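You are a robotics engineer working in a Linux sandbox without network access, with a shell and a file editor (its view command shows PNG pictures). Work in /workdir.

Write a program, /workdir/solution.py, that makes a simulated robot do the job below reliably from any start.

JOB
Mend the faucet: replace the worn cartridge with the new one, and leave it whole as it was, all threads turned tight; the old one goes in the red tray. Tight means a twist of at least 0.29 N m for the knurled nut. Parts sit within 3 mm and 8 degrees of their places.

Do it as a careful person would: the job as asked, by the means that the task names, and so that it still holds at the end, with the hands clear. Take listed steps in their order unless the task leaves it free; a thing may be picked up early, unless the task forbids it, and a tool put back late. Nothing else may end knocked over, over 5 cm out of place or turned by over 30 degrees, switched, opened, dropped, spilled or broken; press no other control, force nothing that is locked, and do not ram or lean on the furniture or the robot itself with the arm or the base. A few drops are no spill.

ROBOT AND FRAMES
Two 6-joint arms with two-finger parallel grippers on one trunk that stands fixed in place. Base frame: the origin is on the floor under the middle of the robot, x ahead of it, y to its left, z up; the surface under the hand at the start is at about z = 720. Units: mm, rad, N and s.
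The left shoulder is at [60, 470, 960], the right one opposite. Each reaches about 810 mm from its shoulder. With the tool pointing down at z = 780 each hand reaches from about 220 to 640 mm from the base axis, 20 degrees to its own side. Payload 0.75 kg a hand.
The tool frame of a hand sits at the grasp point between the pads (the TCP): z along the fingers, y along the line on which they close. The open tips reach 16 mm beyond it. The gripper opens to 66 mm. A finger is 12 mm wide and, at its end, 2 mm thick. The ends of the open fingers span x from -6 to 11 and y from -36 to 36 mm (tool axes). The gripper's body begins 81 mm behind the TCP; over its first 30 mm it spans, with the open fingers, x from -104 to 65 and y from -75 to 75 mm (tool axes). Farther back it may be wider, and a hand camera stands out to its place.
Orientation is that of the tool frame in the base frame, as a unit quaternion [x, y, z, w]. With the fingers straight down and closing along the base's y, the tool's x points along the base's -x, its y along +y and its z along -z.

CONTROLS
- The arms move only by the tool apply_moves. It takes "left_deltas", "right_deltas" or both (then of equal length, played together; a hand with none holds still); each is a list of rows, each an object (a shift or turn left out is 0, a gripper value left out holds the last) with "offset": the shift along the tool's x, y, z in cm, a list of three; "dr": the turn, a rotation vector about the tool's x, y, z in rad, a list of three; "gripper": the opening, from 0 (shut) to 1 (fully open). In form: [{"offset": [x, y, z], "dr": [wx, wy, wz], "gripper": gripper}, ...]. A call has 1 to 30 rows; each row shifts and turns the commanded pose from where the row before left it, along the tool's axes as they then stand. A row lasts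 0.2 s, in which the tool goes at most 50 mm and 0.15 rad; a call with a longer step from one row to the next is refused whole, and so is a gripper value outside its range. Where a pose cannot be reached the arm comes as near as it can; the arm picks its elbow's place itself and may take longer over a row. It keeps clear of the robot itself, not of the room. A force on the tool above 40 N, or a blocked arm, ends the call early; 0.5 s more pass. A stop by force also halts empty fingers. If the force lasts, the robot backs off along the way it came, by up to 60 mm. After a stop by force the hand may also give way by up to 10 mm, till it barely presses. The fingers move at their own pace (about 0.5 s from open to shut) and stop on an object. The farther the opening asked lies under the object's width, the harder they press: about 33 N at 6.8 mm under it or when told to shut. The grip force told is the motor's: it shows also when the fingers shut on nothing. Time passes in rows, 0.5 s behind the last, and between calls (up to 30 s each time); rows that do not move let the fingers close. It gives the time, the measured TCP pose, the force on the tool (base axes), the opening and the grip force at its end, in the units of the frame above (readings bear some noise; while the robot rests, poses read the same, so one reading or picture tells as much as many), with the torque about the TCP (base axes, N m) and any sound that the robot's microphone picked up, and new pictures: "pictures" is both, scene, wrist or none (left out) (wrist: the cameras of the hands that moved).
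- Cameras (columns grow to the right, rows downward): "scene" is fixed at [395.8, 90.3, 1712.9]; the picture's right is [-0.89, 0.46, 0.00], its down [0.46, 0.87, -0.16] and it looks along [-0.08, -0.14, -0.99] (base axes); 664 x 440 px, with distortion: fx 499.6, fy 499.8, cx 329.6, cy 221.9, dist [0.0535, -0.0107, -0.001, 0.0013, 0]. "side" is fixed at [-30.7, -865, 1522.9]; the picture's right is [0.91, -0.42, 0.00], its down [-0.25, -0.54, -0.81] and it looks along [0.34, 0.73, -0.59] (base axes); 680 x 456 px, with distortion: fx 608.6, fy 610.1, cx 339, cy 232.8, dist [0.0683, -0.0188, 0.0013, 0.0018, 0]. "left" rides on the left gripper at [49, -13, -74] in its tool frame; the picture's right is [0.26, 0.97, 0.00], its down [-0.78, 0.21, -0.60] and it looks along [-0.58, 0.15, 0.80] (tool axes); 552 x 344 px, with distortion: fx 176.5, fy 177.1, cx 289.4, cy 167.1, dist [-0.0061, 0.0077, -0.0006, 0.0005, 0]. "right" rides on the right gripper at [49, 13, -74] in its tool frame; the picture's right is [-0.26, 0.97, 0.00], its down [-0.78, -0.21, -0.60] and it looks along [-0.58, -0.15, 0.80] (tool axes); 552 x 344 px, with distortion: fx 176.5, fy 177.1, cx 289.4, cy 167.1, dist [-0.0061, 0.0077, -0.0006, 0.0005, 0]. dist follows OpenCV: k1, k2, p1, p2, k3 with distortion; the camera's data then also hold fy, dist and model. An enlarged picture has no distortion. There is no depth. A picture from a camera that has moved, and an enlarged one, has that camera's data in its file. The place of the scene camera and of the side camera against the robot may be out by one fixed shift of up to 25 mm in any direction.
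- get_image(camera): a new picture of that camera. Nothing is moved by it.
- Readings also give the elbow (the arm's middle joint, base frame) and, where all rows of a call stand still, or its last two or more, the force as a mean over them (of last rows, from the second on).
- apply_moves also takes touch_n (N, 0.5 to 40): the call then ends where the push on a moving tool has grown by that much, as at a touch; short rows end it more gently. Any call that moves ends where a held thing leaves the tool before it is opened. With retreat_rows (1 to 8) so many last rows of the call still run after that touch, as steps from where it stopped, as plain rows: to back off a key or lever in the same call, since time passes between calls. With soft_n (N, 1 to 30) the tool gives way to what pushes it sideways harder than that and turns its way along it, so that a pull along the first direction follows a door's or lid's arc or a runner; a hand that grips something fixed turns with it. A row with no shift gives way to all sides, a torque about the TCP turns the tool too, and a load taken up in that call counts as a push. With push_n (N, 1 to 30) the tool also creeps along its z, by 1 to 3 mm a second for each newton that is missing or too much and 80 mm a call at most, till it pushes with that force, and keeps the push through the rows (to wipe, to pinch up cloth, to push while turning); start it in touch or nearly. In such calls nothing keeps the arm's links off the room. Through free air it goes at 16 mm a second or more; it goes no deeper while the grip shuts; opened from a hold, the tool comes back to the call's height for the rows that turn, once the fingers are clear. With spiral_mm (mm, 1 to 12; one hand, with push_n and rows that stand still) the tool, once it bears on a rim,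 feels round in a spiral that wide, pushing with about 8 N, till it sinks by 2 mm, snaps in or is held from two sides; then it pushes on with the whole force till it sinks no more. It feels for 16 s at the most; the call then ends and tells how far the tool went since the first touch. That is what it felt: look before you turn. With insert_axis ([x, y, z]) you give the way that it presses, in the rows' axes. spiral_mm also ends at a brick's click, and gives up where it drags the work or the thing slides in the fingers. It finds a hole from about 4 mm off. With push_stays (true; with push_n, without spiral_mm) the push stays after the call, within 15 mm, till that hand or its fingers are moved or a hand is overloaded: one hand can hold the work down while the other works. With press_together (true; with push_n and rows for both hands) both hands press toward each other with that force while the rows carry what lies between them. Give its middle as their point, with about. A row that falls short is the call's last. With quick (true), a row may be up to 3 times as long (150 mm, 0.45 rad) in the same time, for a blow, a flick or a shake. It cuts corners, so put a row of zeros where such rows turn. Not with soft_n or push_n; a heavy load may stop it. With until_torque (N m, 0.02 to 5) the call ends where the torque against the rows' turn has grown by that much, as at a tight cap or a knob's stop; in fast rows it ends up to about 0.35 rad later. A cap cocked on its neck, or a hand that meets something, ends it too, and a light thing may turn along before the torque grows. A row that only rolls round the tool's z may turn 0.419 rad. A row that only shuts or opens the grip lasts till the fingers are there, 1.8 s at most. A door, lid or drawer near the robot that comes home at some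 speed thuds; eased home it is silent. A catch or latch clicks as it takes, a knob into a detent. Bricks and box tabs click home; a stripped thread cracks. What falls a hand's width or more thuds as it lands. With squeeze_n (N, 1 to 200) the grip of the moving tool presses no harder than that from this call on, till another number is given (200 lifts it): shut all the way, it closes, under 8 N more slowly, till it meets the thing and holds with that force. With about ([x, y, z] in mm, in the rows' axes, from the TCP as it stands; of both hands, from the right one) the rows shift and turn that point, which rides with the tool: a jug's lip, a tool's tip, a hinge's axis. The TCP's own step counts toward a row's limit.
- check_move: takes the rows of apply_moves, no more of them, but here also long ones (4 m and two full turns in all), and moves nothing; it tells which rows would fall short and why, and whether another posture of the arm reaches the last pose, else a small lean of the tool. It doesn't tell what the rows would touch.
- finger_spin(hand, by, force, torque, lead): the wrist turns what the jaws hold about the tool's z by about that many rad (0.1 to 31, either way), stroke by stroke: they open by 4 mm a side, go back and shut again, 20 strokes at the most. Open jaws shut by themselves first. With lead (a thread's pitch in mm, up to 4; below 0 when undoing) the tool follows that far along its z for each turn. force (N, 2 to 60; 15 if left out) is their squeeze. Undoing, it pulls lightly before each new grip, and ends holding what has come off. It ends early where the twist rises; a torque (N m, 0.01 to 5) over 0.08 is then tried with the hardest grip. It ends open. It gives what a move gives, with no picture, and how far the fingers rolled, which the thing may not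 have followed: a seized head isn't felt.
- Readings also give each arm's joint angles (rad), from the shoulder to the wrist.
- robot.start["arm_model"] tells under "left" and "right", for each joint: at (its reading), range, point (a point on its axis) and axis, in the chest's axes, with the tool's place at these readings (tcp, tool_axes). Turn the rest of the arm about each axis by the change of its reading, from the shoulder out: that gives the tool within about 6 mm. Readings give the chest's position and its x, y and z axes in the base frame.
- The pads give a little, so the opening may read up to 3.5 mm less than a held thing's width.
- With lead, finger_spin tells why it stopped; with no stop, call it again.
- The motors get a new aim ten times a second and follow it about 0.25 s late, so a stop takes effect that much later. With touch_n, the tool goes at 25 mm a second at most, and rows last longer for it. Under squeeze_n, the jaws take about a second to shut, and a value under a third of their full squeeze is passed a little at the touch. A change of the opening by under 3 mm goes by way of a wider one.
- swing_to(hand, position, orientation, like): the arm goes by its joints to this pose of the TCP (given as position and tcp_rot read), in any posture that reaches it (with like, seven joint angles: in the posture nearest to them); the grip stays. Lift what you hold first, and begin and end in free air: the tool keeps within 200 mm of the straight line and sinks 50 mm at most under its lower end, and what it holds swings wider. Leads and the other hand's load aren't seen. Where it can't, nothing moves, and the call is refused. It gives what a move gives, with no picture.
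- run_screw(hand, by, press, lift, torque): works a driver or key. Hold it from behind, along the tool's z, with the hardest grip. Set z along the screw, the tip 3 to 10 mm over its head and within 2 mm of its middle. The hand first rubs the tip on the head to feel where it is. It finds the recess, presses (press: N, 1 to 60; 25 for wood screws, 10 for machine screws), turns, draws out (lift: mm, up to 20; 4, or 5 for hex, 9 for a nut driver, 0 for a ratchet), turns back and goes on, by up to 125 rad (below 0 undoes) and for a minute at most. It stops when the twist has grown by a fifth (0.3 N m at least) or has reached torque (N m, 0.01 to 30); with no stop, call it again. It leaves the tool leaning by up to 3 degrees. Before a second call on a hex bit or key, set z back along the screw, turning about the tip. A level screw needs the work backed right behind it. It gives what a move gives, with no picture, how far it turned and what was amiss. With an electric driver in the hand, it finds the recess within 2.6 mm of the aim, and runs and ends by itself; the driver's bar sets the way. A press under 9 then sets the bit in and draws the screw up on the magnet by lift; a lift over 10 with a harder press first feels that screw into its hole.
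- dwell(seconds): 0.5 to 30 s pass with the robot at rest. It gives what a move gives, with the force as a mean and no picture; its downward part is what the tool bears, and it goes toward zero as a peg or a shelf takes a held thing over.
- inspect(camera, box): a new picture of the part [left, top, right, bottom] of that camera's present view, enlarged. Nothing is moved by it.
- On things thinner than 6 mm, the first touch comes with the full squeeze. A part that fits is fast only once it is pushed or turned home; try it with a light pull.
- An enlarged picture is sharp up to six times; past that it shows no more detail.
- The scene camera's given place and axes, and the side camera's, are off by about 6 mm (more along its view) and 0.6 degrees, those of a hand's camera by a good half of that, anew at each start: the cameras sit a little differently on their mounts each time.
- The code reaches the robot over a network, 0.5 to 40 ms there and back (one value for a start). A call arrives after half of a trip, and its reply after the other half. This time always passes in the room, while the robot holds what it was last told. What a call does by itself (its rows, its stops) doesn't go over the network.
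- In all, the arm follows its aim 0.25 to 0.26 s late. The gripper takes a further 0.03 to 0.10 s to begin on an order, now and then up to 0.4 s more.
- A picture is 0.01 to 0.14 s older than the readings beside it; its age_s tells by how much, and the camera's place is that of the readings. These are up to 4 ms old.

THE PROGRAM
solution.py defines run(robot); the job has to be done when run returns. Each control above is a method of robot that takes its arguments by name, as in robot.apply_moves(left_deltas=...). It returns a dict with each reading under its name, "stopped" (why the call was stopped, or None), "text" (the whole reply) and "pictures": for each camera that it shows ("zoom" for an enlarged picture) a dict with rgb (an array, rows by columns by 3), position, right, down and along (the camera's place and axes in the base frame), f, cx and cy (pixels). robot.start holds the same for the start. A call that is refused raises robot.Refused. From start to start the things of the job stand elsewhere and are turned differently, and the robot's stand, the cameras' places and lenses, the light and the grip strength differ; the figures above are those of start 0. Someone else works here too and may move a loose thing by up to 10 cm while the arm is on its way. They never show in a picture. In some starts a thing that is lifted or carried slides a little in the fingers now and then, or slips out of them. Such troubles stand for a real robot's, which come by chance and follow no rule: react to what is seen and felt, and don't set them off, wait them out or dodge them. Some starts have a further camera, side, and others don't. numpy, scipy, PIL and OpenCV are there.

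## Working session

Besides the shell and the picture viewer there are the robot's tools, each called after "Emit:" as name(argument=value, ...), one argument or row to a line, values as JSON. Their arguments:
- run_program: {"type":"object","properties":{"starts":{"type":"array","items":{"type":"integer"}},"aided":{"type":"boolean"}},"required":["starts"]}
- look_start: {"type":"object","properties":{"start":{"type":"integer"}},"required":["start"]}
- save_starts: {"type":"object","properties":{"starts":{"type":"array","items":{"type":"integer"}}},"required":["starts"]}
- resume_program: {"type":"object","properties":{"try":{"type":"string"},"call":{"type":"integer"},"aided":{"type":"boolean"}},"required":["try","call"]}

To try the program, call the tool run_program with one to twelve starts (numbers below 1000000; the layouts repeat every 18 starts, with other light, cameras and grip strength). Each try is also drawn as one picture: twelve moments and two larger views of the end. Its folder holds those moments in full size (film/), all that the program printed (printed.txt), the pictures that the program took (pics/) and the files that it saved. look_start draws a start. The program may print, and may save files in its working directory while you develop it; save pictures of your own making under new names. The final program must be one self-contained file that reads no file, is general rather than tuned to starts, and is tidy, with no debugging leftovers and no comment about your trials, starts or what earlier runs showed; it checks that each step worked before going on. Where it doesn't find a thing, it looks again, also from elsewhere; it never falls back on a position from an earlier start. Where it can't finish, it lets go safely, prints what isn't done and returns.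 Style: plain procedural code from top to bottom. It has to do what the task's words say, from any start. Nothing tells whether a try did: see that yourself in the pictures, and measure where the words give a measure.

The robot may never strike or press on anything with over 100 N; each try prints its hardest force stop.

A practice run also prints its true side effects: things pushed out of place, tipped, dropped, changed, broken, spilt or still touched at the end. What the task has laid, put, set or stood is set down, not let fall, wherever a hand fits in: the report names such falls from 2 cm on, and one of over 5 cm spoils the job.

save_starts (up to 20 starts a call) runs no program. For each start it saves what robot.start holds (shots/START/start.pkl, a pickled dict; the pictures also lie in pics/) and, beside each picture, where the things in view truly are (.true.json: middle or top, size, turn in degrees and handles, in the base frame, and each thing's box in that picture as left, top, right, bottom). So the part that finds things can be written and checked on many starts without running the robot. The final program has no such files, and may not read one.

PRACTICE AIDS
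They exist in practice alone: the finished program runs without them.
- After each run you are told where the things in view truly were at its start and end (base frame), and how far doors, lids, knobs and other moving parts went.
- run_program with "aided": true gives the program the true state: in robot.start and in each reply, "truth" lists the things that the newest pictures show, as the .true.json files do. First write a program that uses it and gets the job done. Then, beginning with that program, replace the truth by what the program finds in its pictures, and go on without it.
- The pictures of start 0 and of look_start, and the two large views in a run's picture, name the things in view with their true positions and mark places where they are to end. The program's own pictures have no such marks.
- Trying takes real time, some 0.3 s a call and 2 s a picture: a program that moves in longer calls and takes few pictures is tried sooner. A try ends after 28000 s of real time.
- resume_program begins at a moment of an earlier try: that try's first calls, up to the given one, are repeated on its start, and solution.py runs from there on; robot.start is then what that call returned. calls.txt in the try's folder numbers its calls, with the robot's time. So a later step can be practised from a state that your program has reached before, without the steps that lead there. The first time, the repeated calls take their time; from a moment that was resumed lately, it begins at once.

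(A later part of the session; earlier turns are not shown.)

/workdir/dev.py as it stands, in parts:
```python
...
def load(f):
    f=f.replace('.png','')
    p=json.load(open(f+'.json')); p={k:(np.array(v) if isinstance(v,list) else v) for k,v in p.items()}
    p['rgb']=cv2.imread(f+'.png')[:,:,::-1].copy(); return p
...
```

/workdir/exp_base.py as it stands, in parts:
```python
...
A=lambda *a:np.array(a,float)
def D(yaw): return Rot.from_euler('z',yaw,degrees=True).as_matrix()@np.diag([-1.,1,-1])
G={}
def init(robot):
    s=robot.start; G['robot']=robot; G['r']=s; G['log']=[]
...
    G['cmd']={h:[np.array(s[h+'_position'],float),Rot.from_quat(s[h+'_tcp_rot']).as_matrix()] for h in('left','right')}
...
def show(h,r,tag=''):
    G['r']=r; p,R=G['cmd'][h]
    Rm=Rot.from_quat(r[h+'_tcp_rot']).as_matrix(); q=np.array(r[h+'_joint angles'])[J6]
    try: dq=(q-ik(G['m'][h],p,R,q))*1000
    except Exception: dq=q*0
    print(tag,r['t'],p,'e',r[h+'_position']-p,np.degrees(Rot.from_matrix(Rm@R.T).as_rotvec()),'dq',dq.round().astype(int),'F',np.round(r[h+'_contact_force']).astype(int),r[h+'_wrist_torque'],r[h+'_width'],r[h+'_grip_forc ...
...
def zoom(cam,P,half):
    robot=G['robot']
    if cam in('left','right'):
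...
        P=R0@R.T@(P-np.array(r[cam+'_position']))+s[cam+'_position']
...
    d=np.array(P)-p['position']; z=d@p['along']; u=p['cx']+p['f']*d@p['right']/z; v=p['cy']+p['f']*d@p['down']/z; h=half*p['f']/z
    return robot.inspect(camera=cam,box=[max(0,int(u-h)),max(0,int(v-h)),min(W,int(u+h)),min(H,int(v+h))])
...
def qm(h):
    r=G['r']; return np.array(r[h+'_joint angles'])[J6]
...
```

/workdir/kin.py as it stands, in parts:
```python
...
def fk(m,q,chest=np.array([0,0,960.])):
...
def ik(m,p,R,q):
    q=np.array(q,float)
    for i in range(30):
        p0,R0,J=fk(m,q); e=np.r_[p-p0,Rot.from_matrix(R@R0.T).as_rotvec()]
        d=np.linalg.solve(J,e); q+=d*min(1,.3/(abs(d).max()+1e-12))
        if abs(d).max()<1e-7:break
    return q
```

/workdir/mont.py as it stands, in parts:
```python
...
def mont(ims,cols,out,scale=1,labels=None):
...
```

View /workdir/v/a.png

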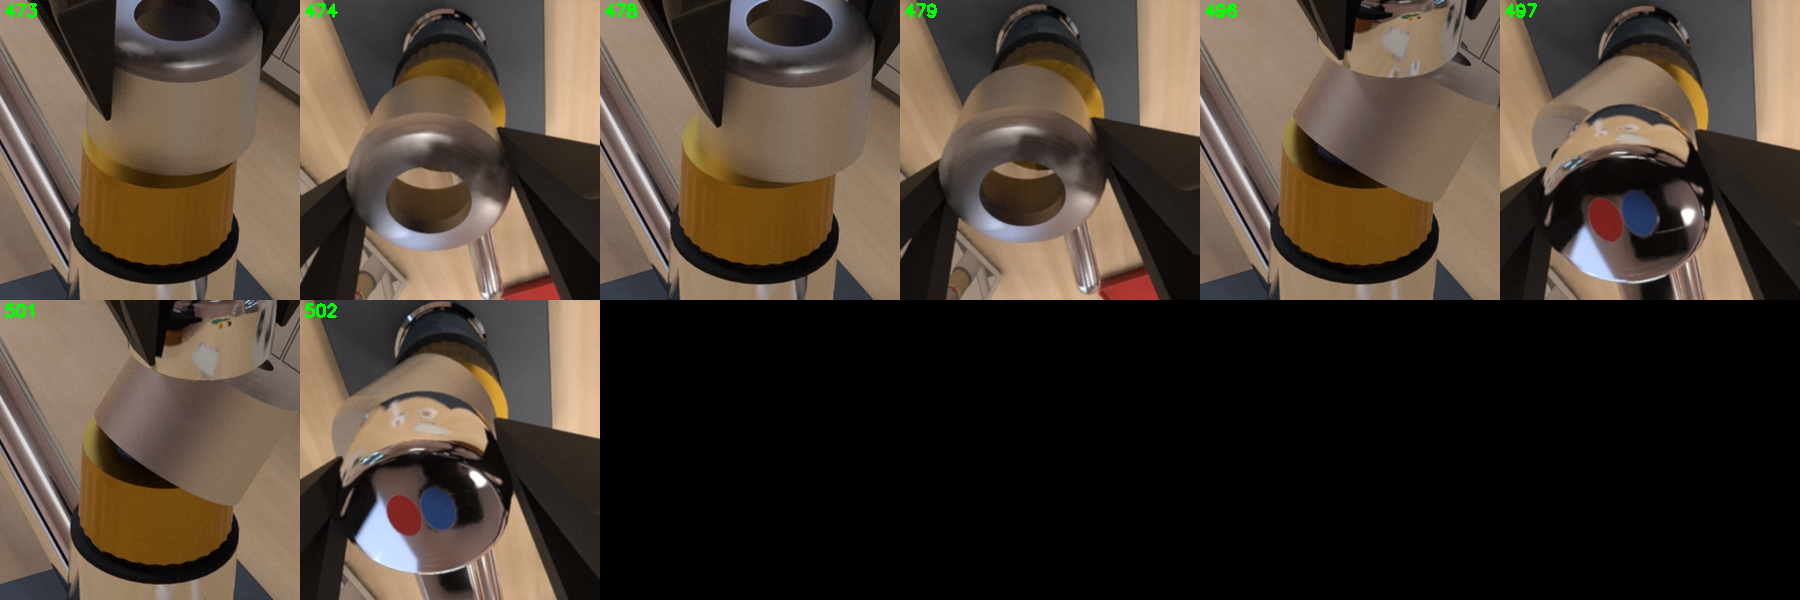

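```bash
cd /workdir && cat kin.py && cat exp_base.py && cat dev.py && cat mont.py zs.py lg.sh && ls runs
```

```text
import numpy as np
from scipy.spatial.transform import Rotation as Rot
J6=[0,1,3,4,5,6]
def rot(v): return Rot.from_rotvec(v).as_matrix()
def fk(m,q,chest=np.array([0,0,960.])):
    R=np.eye(3); t=np.zeros(3); ax=[];pt=[]
    for k,j in enumerate(J6):
        a=np.array(m['axis'][j]);a=a/np.linalg.norm(a); p=np.array(m['point'][j])
        ax.append(R@a); pt.append(R@p+t)
        Q=rot(a*(q[k]-m['at'][j])); t=t+R@(p-Q@p); R=R@Q
    p=R@np.array(m['tcp'])+t; T=R@Rot.from_matrix(np.array(m['tool_axes']).T).as_matrix()
    J=np.array([np.r_[np.cross(a,p-c),a] for a,c in zip(ax,pt)]).T
    return p+chest,T,J
def ik(m,p,R,q):
    q=np.array(q,float)
    for i in range(30):
        p0,R0,J=fk(m,q); e=np.r_[p-p0,Rot.from_matrix(R@R0.T).as_rotvec()]
        d=np.linalg.solve(J,e); q+=d*min(1,.3/(abs(d).max()+1e-12))
        if abs(d).max()<1e-7:break
    return q
import pickle,time
np.set_printoptions(suppress=True,linewidth=220,precision=1)
A=lambda *a:np.array(a,float)
def D(yaw): return Rot.from_euler('z',yaw,degrees=True).as_matrix()@np.diag([-1.,1,-1])
G={}
def init(robot):
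    s=robot.start; G['robot']=robot; G['r']=s; G['log']=[]
    G['s0']=s if 'arm_model' in s and 'scene' in s['pictures'] and s['t']==0 else pickle.load(open('/workdir/shots/0/start.pkl','rb')); G['m']=G['s0']['arm_model']
    G['cmd']={h:[np.array(s[h+'_position'],float),Rot.from_quat(s[h+'_tcp_rot']).as_matrix()] for h in('left','right')}
def sync(h):
    s=G['r']; G['cmd'][h]=[np.array(s[h+'_position'],float),Rot.from_quat(s[h+'_tcp_rot']).as_matrix()]
def show(h,r,tag=''):
    G['r']=r; p,R=G['cmd'][h]
    Rm=Rot.from_quat(r[h+'_tcp_rot']).as_matrix(); q=np.array(r[h+'_joint angles'])[J6]
    try: dq=(q-ik(G['m'][h],p,R,q))*1000
    except Exception: dq=q*0
    print(tag,r['t'],p,'e',r[h+'_position']-p,np.degrees(Rot.from_matrix(Rm@R.T).as_rotvec()),'dq',dq.round().astype(int),'F',np.round(r[h+'_contact_force']).astype(int),r[h+'_wrist_torque'],r[h+'_width'],r[h+'_grip_force'],r['stopped'] or '',[(k,v) for k,v in r.items() if not k.startswith(('left','right','chest')) and k not in('t','text','stopped','pictures','truth')] or '')
def path(h,poses,g=None,tag='',**kw):
    p0,R0=G['cmd'][h]; rows=[]
    for p,R in poses:
        row={'offset':(R0.T@(p-p0)/10).tolist(),'dr':Rot.from_matrix(R0.T@R).as_rotvec().tolist()}
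        if g is not None: row['gripper']=g
        rows.append(row); p0,R0=p,R
    r=G['robot'].apply_moves(**{h+'_deltas':rows},**kw); G['cmd'][h]=[np.array(p0,float),R0]
    show(h,r,tag); return r
def go(h,p=None,R=None,g=None,step=40,**kw):
    p0,R0=G['cmd'][h]; p=p0 if p is None else p; R=R0 if R is None else R
    rv=Rot.from_matrix(R0.T@R).as_rotvec()
    n=int(max(1,np.ceil(np.linalg.norm(p-p0)/step),np.ceil(np.linalg.norm(rv)/.14)))
    return path(h,[(p0+(p-p0)*i/n,R0@rot(rv*i/n)) for i in range(1,n+1)],g,**kw)
def zoom(cam,P,half):
    robot=G['robot']
    if cam in('left','right'):
        s=G['s0']; p=s['pictures'][cam]; R0=Rot.from_quat(s[cam+'_tcp_rot']).as_matrix(); r=G['r']; R=Rot.from_quat(r[cam+'_tcp_rot']).as_matrix()
        P=R0@R.T@(P-np.array(r[cam+'_position']))+s[cam+'_position']
    p=G['s0']['pictures'][cam]; H,W=p['rgb'].shape[:2]
    d=np.array(P)-p['position']; z=d@p['along']; u=p['cx']+p['f']*d@p['right']/z; v=p['cy']+p['f']*d@p['down']/z; h=half*p['f']/z
    return robot.inspect(camera=cam,box=[max(0,int(u-h)),max(0,int(v-h)),min(W,int(u+h)),min(H,int(v+h))])
def truth(r):
    for t in r.get('truth',[]):
        if any(k in t['name'] for k in('cartr','handle','dome','nut','ring','washer','spacer')): print('   T',t['name'],t['centre'],t['size'],t['yaw'],t['tilt'],t['foot_top_z'])
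def settle(h,p,R=None,n=3,step=10,**kw):
    r=go(h,p+G.get('off',0),R,step=step,**kw)
    for i in range(n):
        e=p-r[h+'_position']
        if abs(e[2])<2 and np.hypot(*e[:2])<1: break
        r=go(h,G['cmd'][h][0]+e*[1,1,.8],step=3,tag=' s')
    return r
Z=A(0,0,1)
def tr(name,cam='side'):
    for t in G['robot'].get_image(camera=cam)['truth']:
        if t['name']==name: print('   T',t['name'],t['centre'],t['yaw'],t['tilt'],t['foot_top_z']); return t
LP=A(-3,-7,-16,-7,-4,-3)/1e3; LM=A(5,32,10,2,9,7)/1e3
def qm(h):
    r=G['r']; return np.array(r[h+'_joint angles'])[J6]
def ff(h,p,R,step=30,g=None,tag='ff',**kw):
    m=G['m'][h]; q=qm(h); p0,R0,_=fk(m,q); rv=Rot.from_matrix(R0.T@R).as_rotvec(); L=np.linalg.norm(p-p0)
    n=int(max(2,np.ceil(L/step*1.5),np.ceil(np.linalg.norm(rv)/.07)));poses=[]
    for i in range(1,n+1):
        s=np.sin(i/n*np.pi/2); qn=ik(m,p0+(p-p0)*s,R0@rot(rv*s),q)
        if i==1: lag=np.where(qn>q,LP,LM)
        lag=np.where(abs(qn-q)<2e-4,lag,np.where(qn>q,LP,LM)); 
        if i==1: poses.append(fk(m,q-lag)[:2])
        q=qn; poses.append(fk(m,q-lag)[:2])
    for k in range(0,len(poses),30): r=path(h,poses[k:k+30],g,tag='   .',**kw)
    Rm=Rot.from_quat(r[h+'_tcp_rot']).as_matrix()
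    print(tag,p,'E',r[h+'_position']-p,np.degrees(Rot.from_matrix(Rm@R.T).as_rotvec()),((qm(h)-q)*1e3).round(),'F',np.round(r[h+'_contact_force']),r.get('heard',''),r['stopped'] or '')
    return r
import numpy as np, cv2, json, glob, pickle
from scipy.spatial.transform import Rotation as Rot
from scipy.ndimage import map_coordinates
from scipy.optimize import least_squares
from mont import mont
np.set_printoptions(suppress=True,linewidth=200,precision=2)
def load(f):
    f=f.replace('.png','')
    p=json.load(open(f+'.json')); p={k:(np.array(v) if isinstance(v,list) else v) for k,v in p.items()}
    p['rgb']=cv2.imread(f+'.png')[:,:,::-1].copy(); return p
def rot(v): return Rot.from_rotvec(v).as_matrix()
def campose(p):
    T=np.eye(4); T[:3,:3]=Rot.from_matrix(np.array([p['right'],p['down'],p['along']]).T).as_matrix(); T[:3,3]=p['position']; return T
def proj(p,T,X):
    c=(X-T[:3,3])@T[:3,:3]; x,y=c[...,0]/c[...,2],c[...,1]/c[...,2]
    if 'dist' in p:
        k1,k2,p1,p2,k3=p['dist']; r=x*x+y*y; s=1+r*(k1+r*(k2+r*k3))
        x,y=x*s+2*p1*x*y+p2*(r+2*x*x),y*s+p1*(r+2*y*y)+2*p2*x*y
    return np.stack([p['cx']+p['f']*x,p['cy']+p.get('fy',p['f'])*y],-1)
import cv2,numpy as np,sys
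def mont(ims,cols,out,scale=1,labels=None):
    ims=[cv2.imread(i) if isinstance(i,str) else i for i in ims]
    ims=[cv2.resize(i,None,fx=scale,fy=scale,interpolation=cv2.INTER_AREA if scale<1 else cv2.INTER_CUBIC) if scale!=1 else i.copy() for i in ims]
    h=max(i.shape[0] for i in ims); w=max(i.shape[1] for i in ims)
    rows=(len(ims)+cols-1)//cols
    M=np.zeros((rows*h,cols*w,3),np.uint8)
    for k,i in enumerate(ims):
        if labels: cv2.putText(i,str(labels[k]),(4,16),0,0.55,(0,255,0),2)
        M[k//cols*h:k//cols*h+i.shape[0],k%cols*w:k%cols*w+i.shape[1]]=i
    cv2.imwrite(out,M)
if __name__=='__main__':
    fs=sys.argv[4:]
    mont(fs,int(sys.argv[2]),sys.argv[1],float(sys.argv[3]),[f.split('/')[-1][:-4] for f in fs])
from dev import *
import sys
d=sorted(glob.glob('runs/*'))[-1] if len(sys.argv)<2 else sys.argv[1]
fs=sorted(glob.glob(d+'/pics/*zoom.png'))
if len(sys.argv)>2: fs=eval('fs['+sys.argv[2]+']')
ims=[cv2.imread(f) for f in fs]; ims=[cv2.resize(i[:,(i.shape[1]-i.shape[0])//2:][:,:i.shape[0]],(300,300),interpolation=cv2.INTER_AREA) for i in ims]
mont(ims,6,'v/a.png',1,[f[-12:-9] for f in fs])
d=${D:-$(ls -d runs/* | tail -1)}; cat $d/printed.txt | tr -s ' ' | grep -v '^ \. ' | sed 's/dq.*F/F/' | awk '/^ T/{printf " |%s",$0;next}{printf "\n%s",$0}' | cut -c1-230
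002_start8
003_start0
005_start0
005_start18
006_start0
007_start0
008_start0
009_start0
010_start0
011_start0
012_start0
013_start0
014_start0
```

View /workdir/start0/pics/000_scene.png

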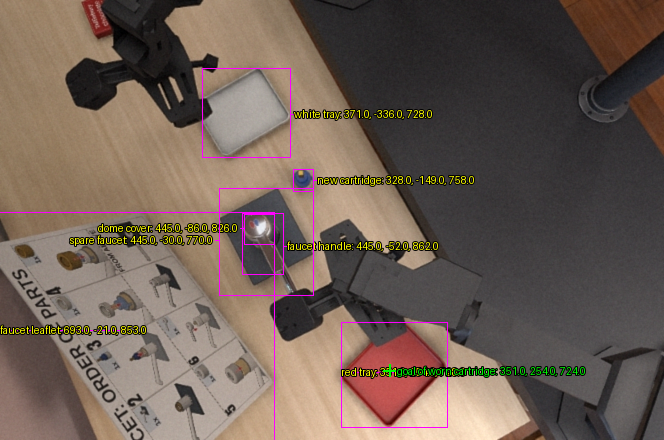

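```bash
cd /workdir && for d in runs/*; do echo $d $(ls $d/pics/*.png | wc -l); done; python3 - <<'E'
from dev import *
fs=[]
for d in sorted(glob.glob('runs/*')):
    for f in sorted(glob.glob(d+'/pics/*zoom.png')):
        p=json.load(open(f[:-4]+'.json'))
        if p['position'][2]<1300: fs.append(f)
print(len(fs))
print(json.load(open(fs[0][:-4]+'.json')))
ims=[cv2.imread(f) for f in fs]; print({i.shape for i in ims})
ims=[cv2.resize(i,(400,int(400*i.shape[0]/i.shape[1])),interpolation=cv2.INTER_AREA) for i in ims]
mont(ims[:25],5,'v/a.png',1,[f[5:8]+'/'+f[-12:-9] for f in fs])
mont(ims[25:50],5,'v/b.png',1,[f[5:8]+'/'+f[-12:-9] for f in fs[25:]])
E
```

```text
runs/002_start8 17
runs/003_start0 12
runs/005_start0 4
runs/005_start18 4
runs/006_start0 33
runs/007_start0 10
runs/008_start0 13
runs/009_start0 41
runs/010_start0 16
runs/011_start0 26
runs/012_start0 20
runs/013_start0 36
runs/014_start0 32
44
{'position': [437.5, -131.4, 1005.4], 'right': [-0.9796, 0.2005, 0.0037], 'down': [0.1672, 0.806, 0.5679], 'along': [0.1109, 0.557, -0.8231], 'f': 596.0, 'cx': 274.1, 'cy': 360.4, 'age_s': 0.094}
{(347, 552, 3)}
```

View /workdir/v/a.png

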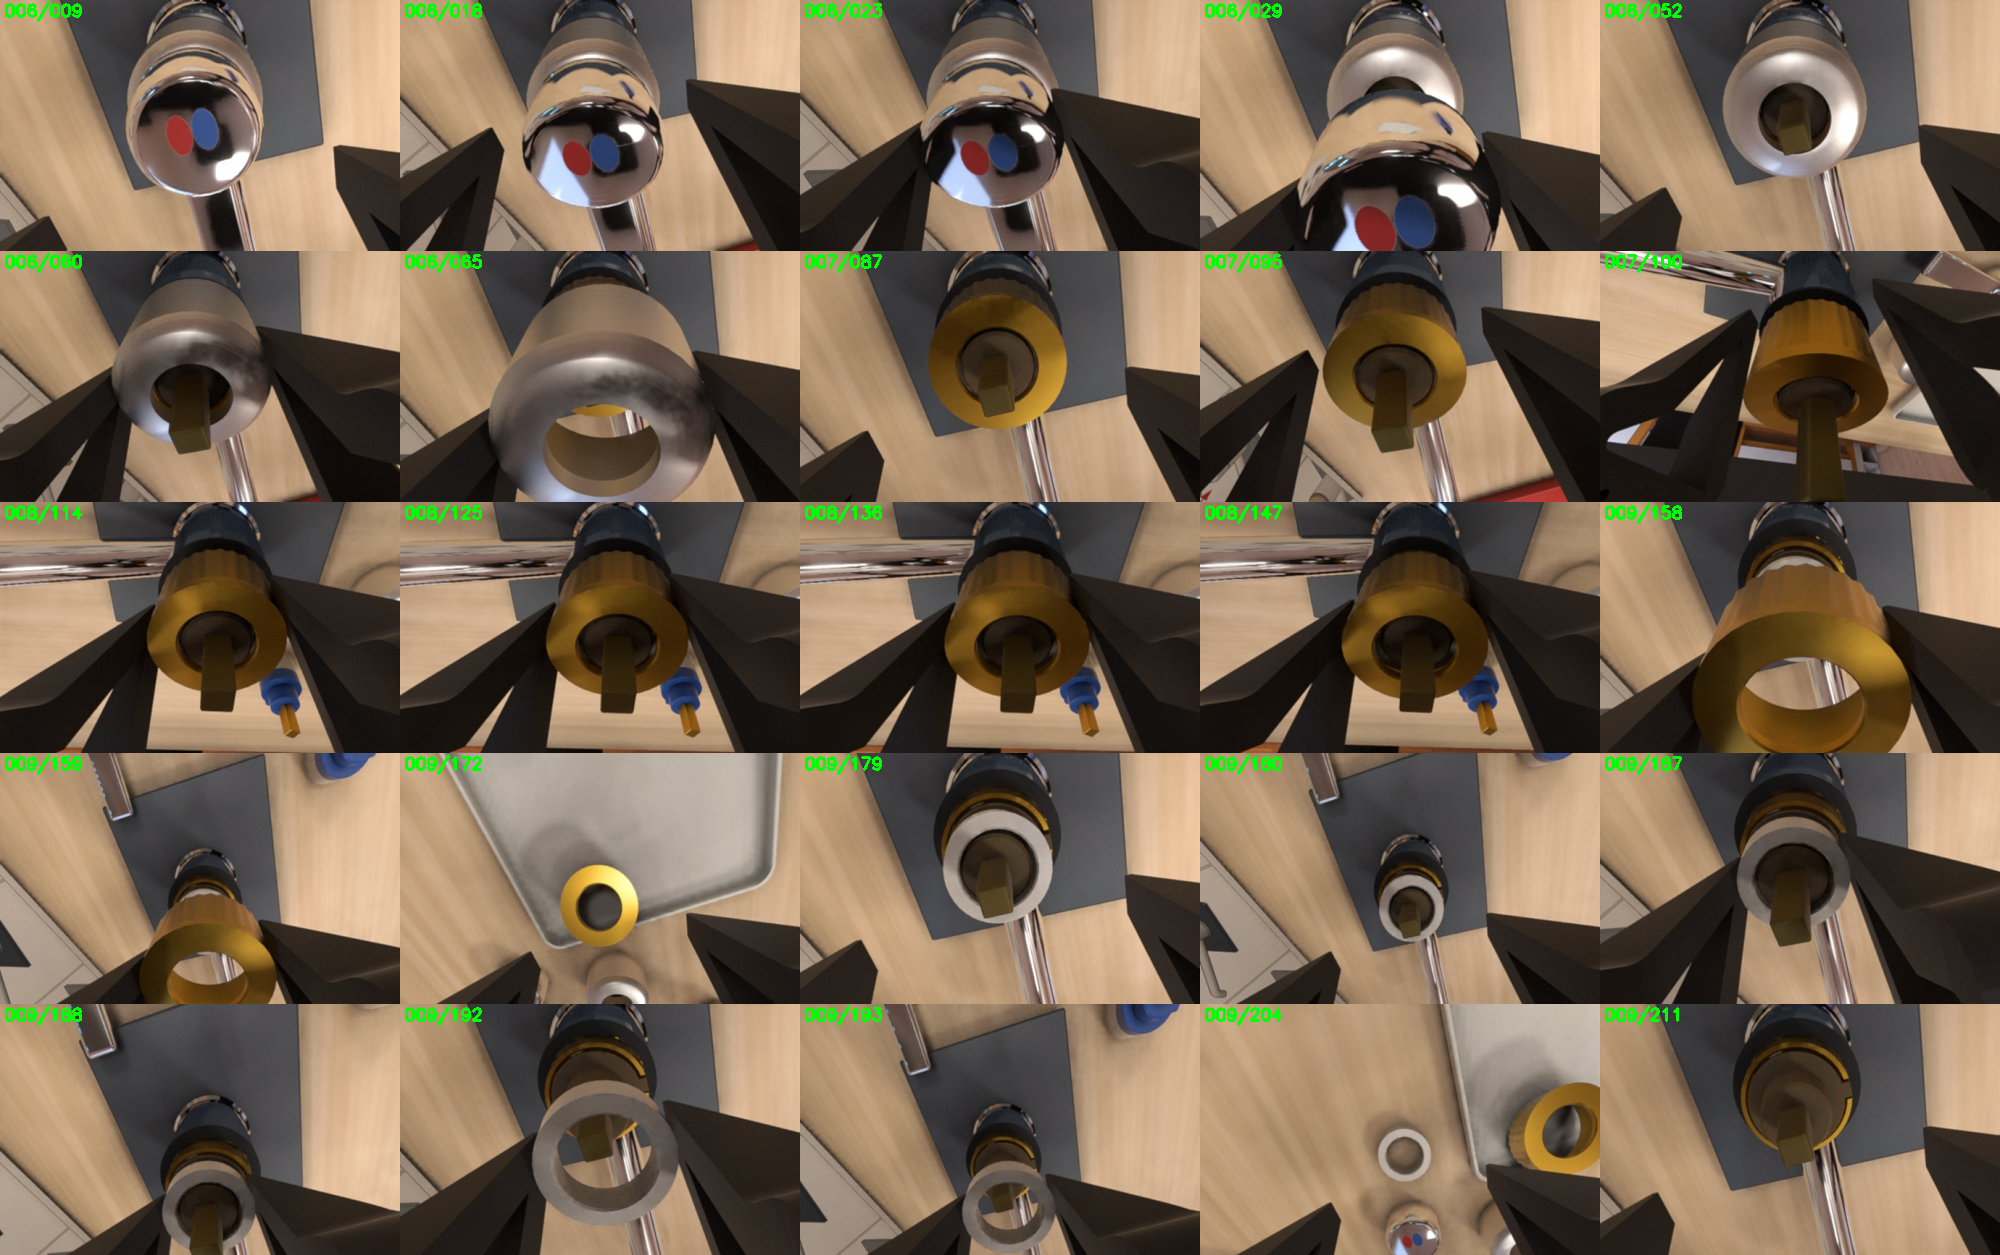

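View /workdir/v/b.png

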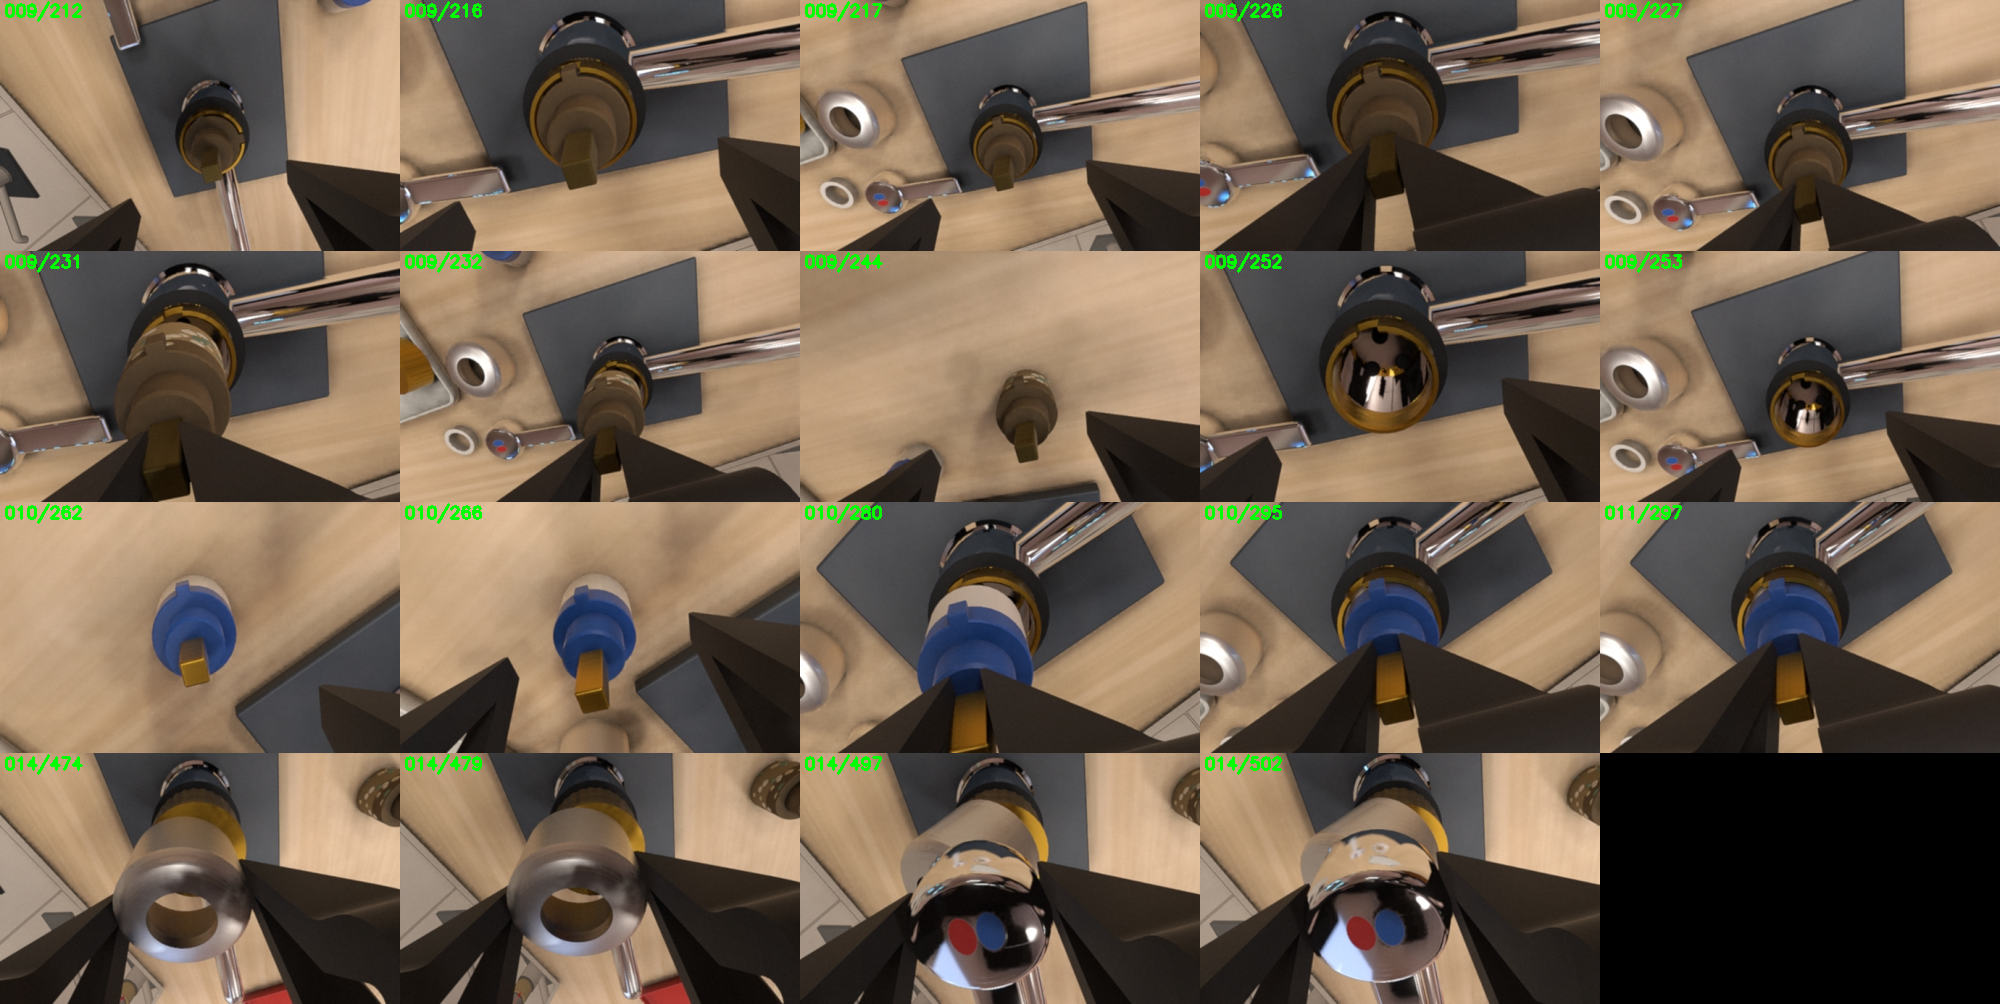

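```bash
cd /workdir && cat t1.py; cat shots/0/pics/000_scene.true.json | head -c 3000; ls shots/0 shots/0/pics runs/013_start0; head -c 600 runs/013_start0/calls.txt
```

```text
from dev import *
ims=[]
for n in ['002','008','039','040','042','044']:
    p=load(f'runs/003_start0/pics/{n}_right'); T0=campose(p)
    C=np.array([[380,-161,730],[510,-161,730],[510,-11,730],[380,-11,730.]])
    s=np.linspace(.05,.95,40)[:,None]
    X=np.concatenate([C[i]*(1-s)+C[(i+1)%4]*s for i in range(4)]); Tn=np.concatenate([np.tile((C[(i+1)%4]-C[i])/100,(40,1)) for i in range(4)])
    g=p['rgb'][:,:,0].astype(float)
    def Tx(x):
        T=T0.copy(); T[:3,:3]=rot(x[3:])@T0[:3,:3]; T[:3,3]+=x[:3]; return T
    x=np.zeros(6)
    for rng in (20,12,6,3,3):
        u=proj(p,Tx(x),X); t=proj(p,Tx(x),X+Tn)-u; t/=np.linalg.norm(t,axis=1)[:,None]; nn=np.c_[-t[:,1],t[:,0]]
        nn*=np.sign(((u-u.mean(0))*nn).sum(1))[:,None]
        o=np.arange(-rng,rng+.01,.1)
        f=lambda d:map_coordinates(g,[u[:,1,None]+nn[:,1,None]*(o+d),u[:,0,None]+nn[:,0,None]*(o+d)],order=3,mode='nearest')
        sc=(f(1)-f(-1))*(f(-3)>50)*(f(-3)<115)*(f(3)>140); k=sc.argmax(1); e=u+nn*o[k][:,None]; ok=(sc.max(1)>30)&(e[:,1]>2)
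        r=least_squares(lambda x:np.r_[((proj(p,Tx(x),X)-e)*nn).sum(1)[ok],x[:3]/100,x[3:]],x,loss='cauchy',f_scale=rng/10,x_scale=[1,1,1,.01,.01,.01]); x=r.x
    T=Tx(x); cam_in_tool=np.array([[-0.26,.97,0],[-.78,-.21,-.6],[-.58,-.15,.8]]); tcp=cam_in_tool@-np.array([49,13,-74.])
    print(n,ok.sum(),x[:3],np.degrees(x[3:]),'tcp err',(T[:3,:3]-T0[:3,:3])@tcp+x[:3],np.median(abs(r.fun)))
    im=p['rgb'][:,:,::-1].copy()
    cv2.polylines(im,[proj(p,T0,C).astype(int)],True,(0,0,255));
    for a in e[ok]: cv2.circle(im,tuple(a.round().astype(int)),0,(0,255,0))
    ims.append(im[:172,160:400])
mont(ims,3,'v/a.png',2)
{"time_s": 0.0, "things": [{"name": "new cartridge", "centre": [328.0, -149.0, 758.0], "size": [35.0, 38.0, 76.0], "yaw": -115.0, "tilt": 0, "foot_top_z": [720.0, 796.0], "box": [293, 169, 313, 191]}, {"name": "faucet handle", "centre": [445.0, -52.0, 862.0], "size": [111.0, 44.0, 35.0], "yaw": -90.0, "tilt": 3, "foot_top_z": [842.0, 882.0], "box": [242, 213, 283, 274]}, {"name": "dome cover", "centre": [445.0, -86.0, 826.0], "size": [49.0, 49.0, 39.0], "yaw": -90.0, "tilt": 0, "foot_top_z": [806.0, 845.0], "box": [244, 214, 274, 244]}, {"name": "scrap", "top": [351.0, 254.0, 724.0], "size": [124.0, 154.0], "yaw": -74.0}, {"name": "white tray", "centre": [371.0, -336.0, 728.0], "size": [130.0, 160.0, 16.0], "yaw": -87.0, "tilt": 0, "foot_top_z": [720.0, 736.0], "box": [202, 68, 290, 157]}, {"name": "spare faucet", "centre": [445.0, -30.0, 770.0], "size": [261.0, 130.0, 100.0], "yaw": -90.0, "tilt": 0, "foot_top_z": [720.0, 820.0], "box": [219, 188, 313, 295]}, {"name": "red tray", "centre": [351.0, 254.0, 728.0], "size": [130.0, 160.0, 16.0], "yaw": -74.0, "tilt": 0, "foot_top_z": [720.0, 736.0], "box": [341, 322, 447, 427]}, {"name": "faucet leaflet", "centre":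 [693.0, -21.0, 853.0], "size": [420.0, 193.0, 265.0], "yaw": -79.0, "tilt": 0, "foot_top_z": [720.0, 985.0], "box": [-12, 212, 274, 448]}]}runs/013_start0:
calls.txt
film
film.png
pics
printed.txt
solution.py

shots/0:
pics
start.pkl

shots/0/pics:
000_left.json
000_left.png
000_left.true.json
000_right.json
000_right.png
000_right.true.json
000_scene.json
000_scene.png
000_scene.true.json
000_side.json
000_side.png
000_side.true.json
1 2.0 s apply_moves
2 5.0 s apply_moves
3 5.9 s apply_moves
4 6.6 s apply_moves
5 7.3 s apply_moves
6 7.3 s inspect
7 7.4 s inspect
8 7.4 s inspect
9 7.4 s get_image
10 9.5 s apply_moves
11 10.6 s apply_moves
12 11.6 s apply_moves
13 12.5 s apply_moves
14 12.5 s inspect
15 12.5 s inspect
16 12.5 s inspect
17 12.5 s get_image
18 13.9 s apply_moves
19 13.9 s inspect
20 13.9 s inspect
21 14.0 s inspect
22 14.0 s get_image
23 18.1 s apply_moves
24 18.1 s inspect
25 18.1 s inspect
26 18.1 s inspect
27 18.1 s get_image
28 19.9 s apply_moves
29 21.2 s apply_moves
30 22.3 s apply_moves
31 23.2 s apply
```

```bash
cd /workdir && cat kin.py exp_base.py > solution.py && cat >> solution.py <<'E'
H=('left','right')
def jrows(Q,**kw):
    a={}
    for h in Q:
        p0,R0=G['cmd'][h]; rows=[]
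        for q in Q[h]:
            p,R,_=fk(G['m'][h],q); rows.append({'offset':(R0.T@(p-p0)/10).tolist(),'dr':Rot.from_matrix(R0.T@R).as_rotvec().tolist()}); p0,R0=p,R
        G['cmd'][h]=[p0,R0]; a[h+'_deltas']=rows
    r=G['robot'].apply_moves(**a,**kw); G['r']=r
    G['log'].append((G['tag'],{h:np.array(Q[h]) for h in Q},{k:v for k,v in r.items() if k not in('pictures','text')}))
    if r['stopped']: print(r['stopped'])
def run(robot):
    init(robot); q0={}
    for h,p in(('left',A(420,130,900)),('right',A(420,-200,880))):
        r=robot.swing_to(hand=h,position=p.tolist(),orientation=Rot.from_matrix(D(0)).as_quat().tolist()); G['cmd'][h]=[p,D(0)]; show(h,r)
        q0[h]=ik(G['m'][h],p,D(0),qm(h))
    print(robot.check_move(right_deltas=[{'offset':[0,0,0]}]))
    print(robot.check_move(right_deltas=[{'offset':[-40,0,0]}]))
    d=A(4,22,16,8,8.5,5)/1e3
    G['tag']='ramp'
    for s in np.r_[np.linspace(0,1,21),np.linspace(1,-1,41),np.linspace(-1,1,41),0]:
        jrows({h:[q0[h]+s*(d+.014)] for h in H})
    rng=np.random.default_rng(0)
    for hold,n in((1,24),(2,14),(1,12)):
      for i in range(8):
        G['tag']='away'; jrows({h:[q0[h]+rng.uniform(-1,1,6)*(d+.012)] for h in H})
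        G['tag']=f'dither{hold}_{n}'
        am=np.repeat([(1.6-.9*k/n)*(-1)**k for k in range(n)],hold)
        jrows({h:[q0[h]+a*d*A(1,1,-1,1,1,1) for a in np.r_[0,am,0]] for h in H})
    pickle.dump((q0,G['log']),open('log.pkl','wb'))
E
```

```text
(no output)
```

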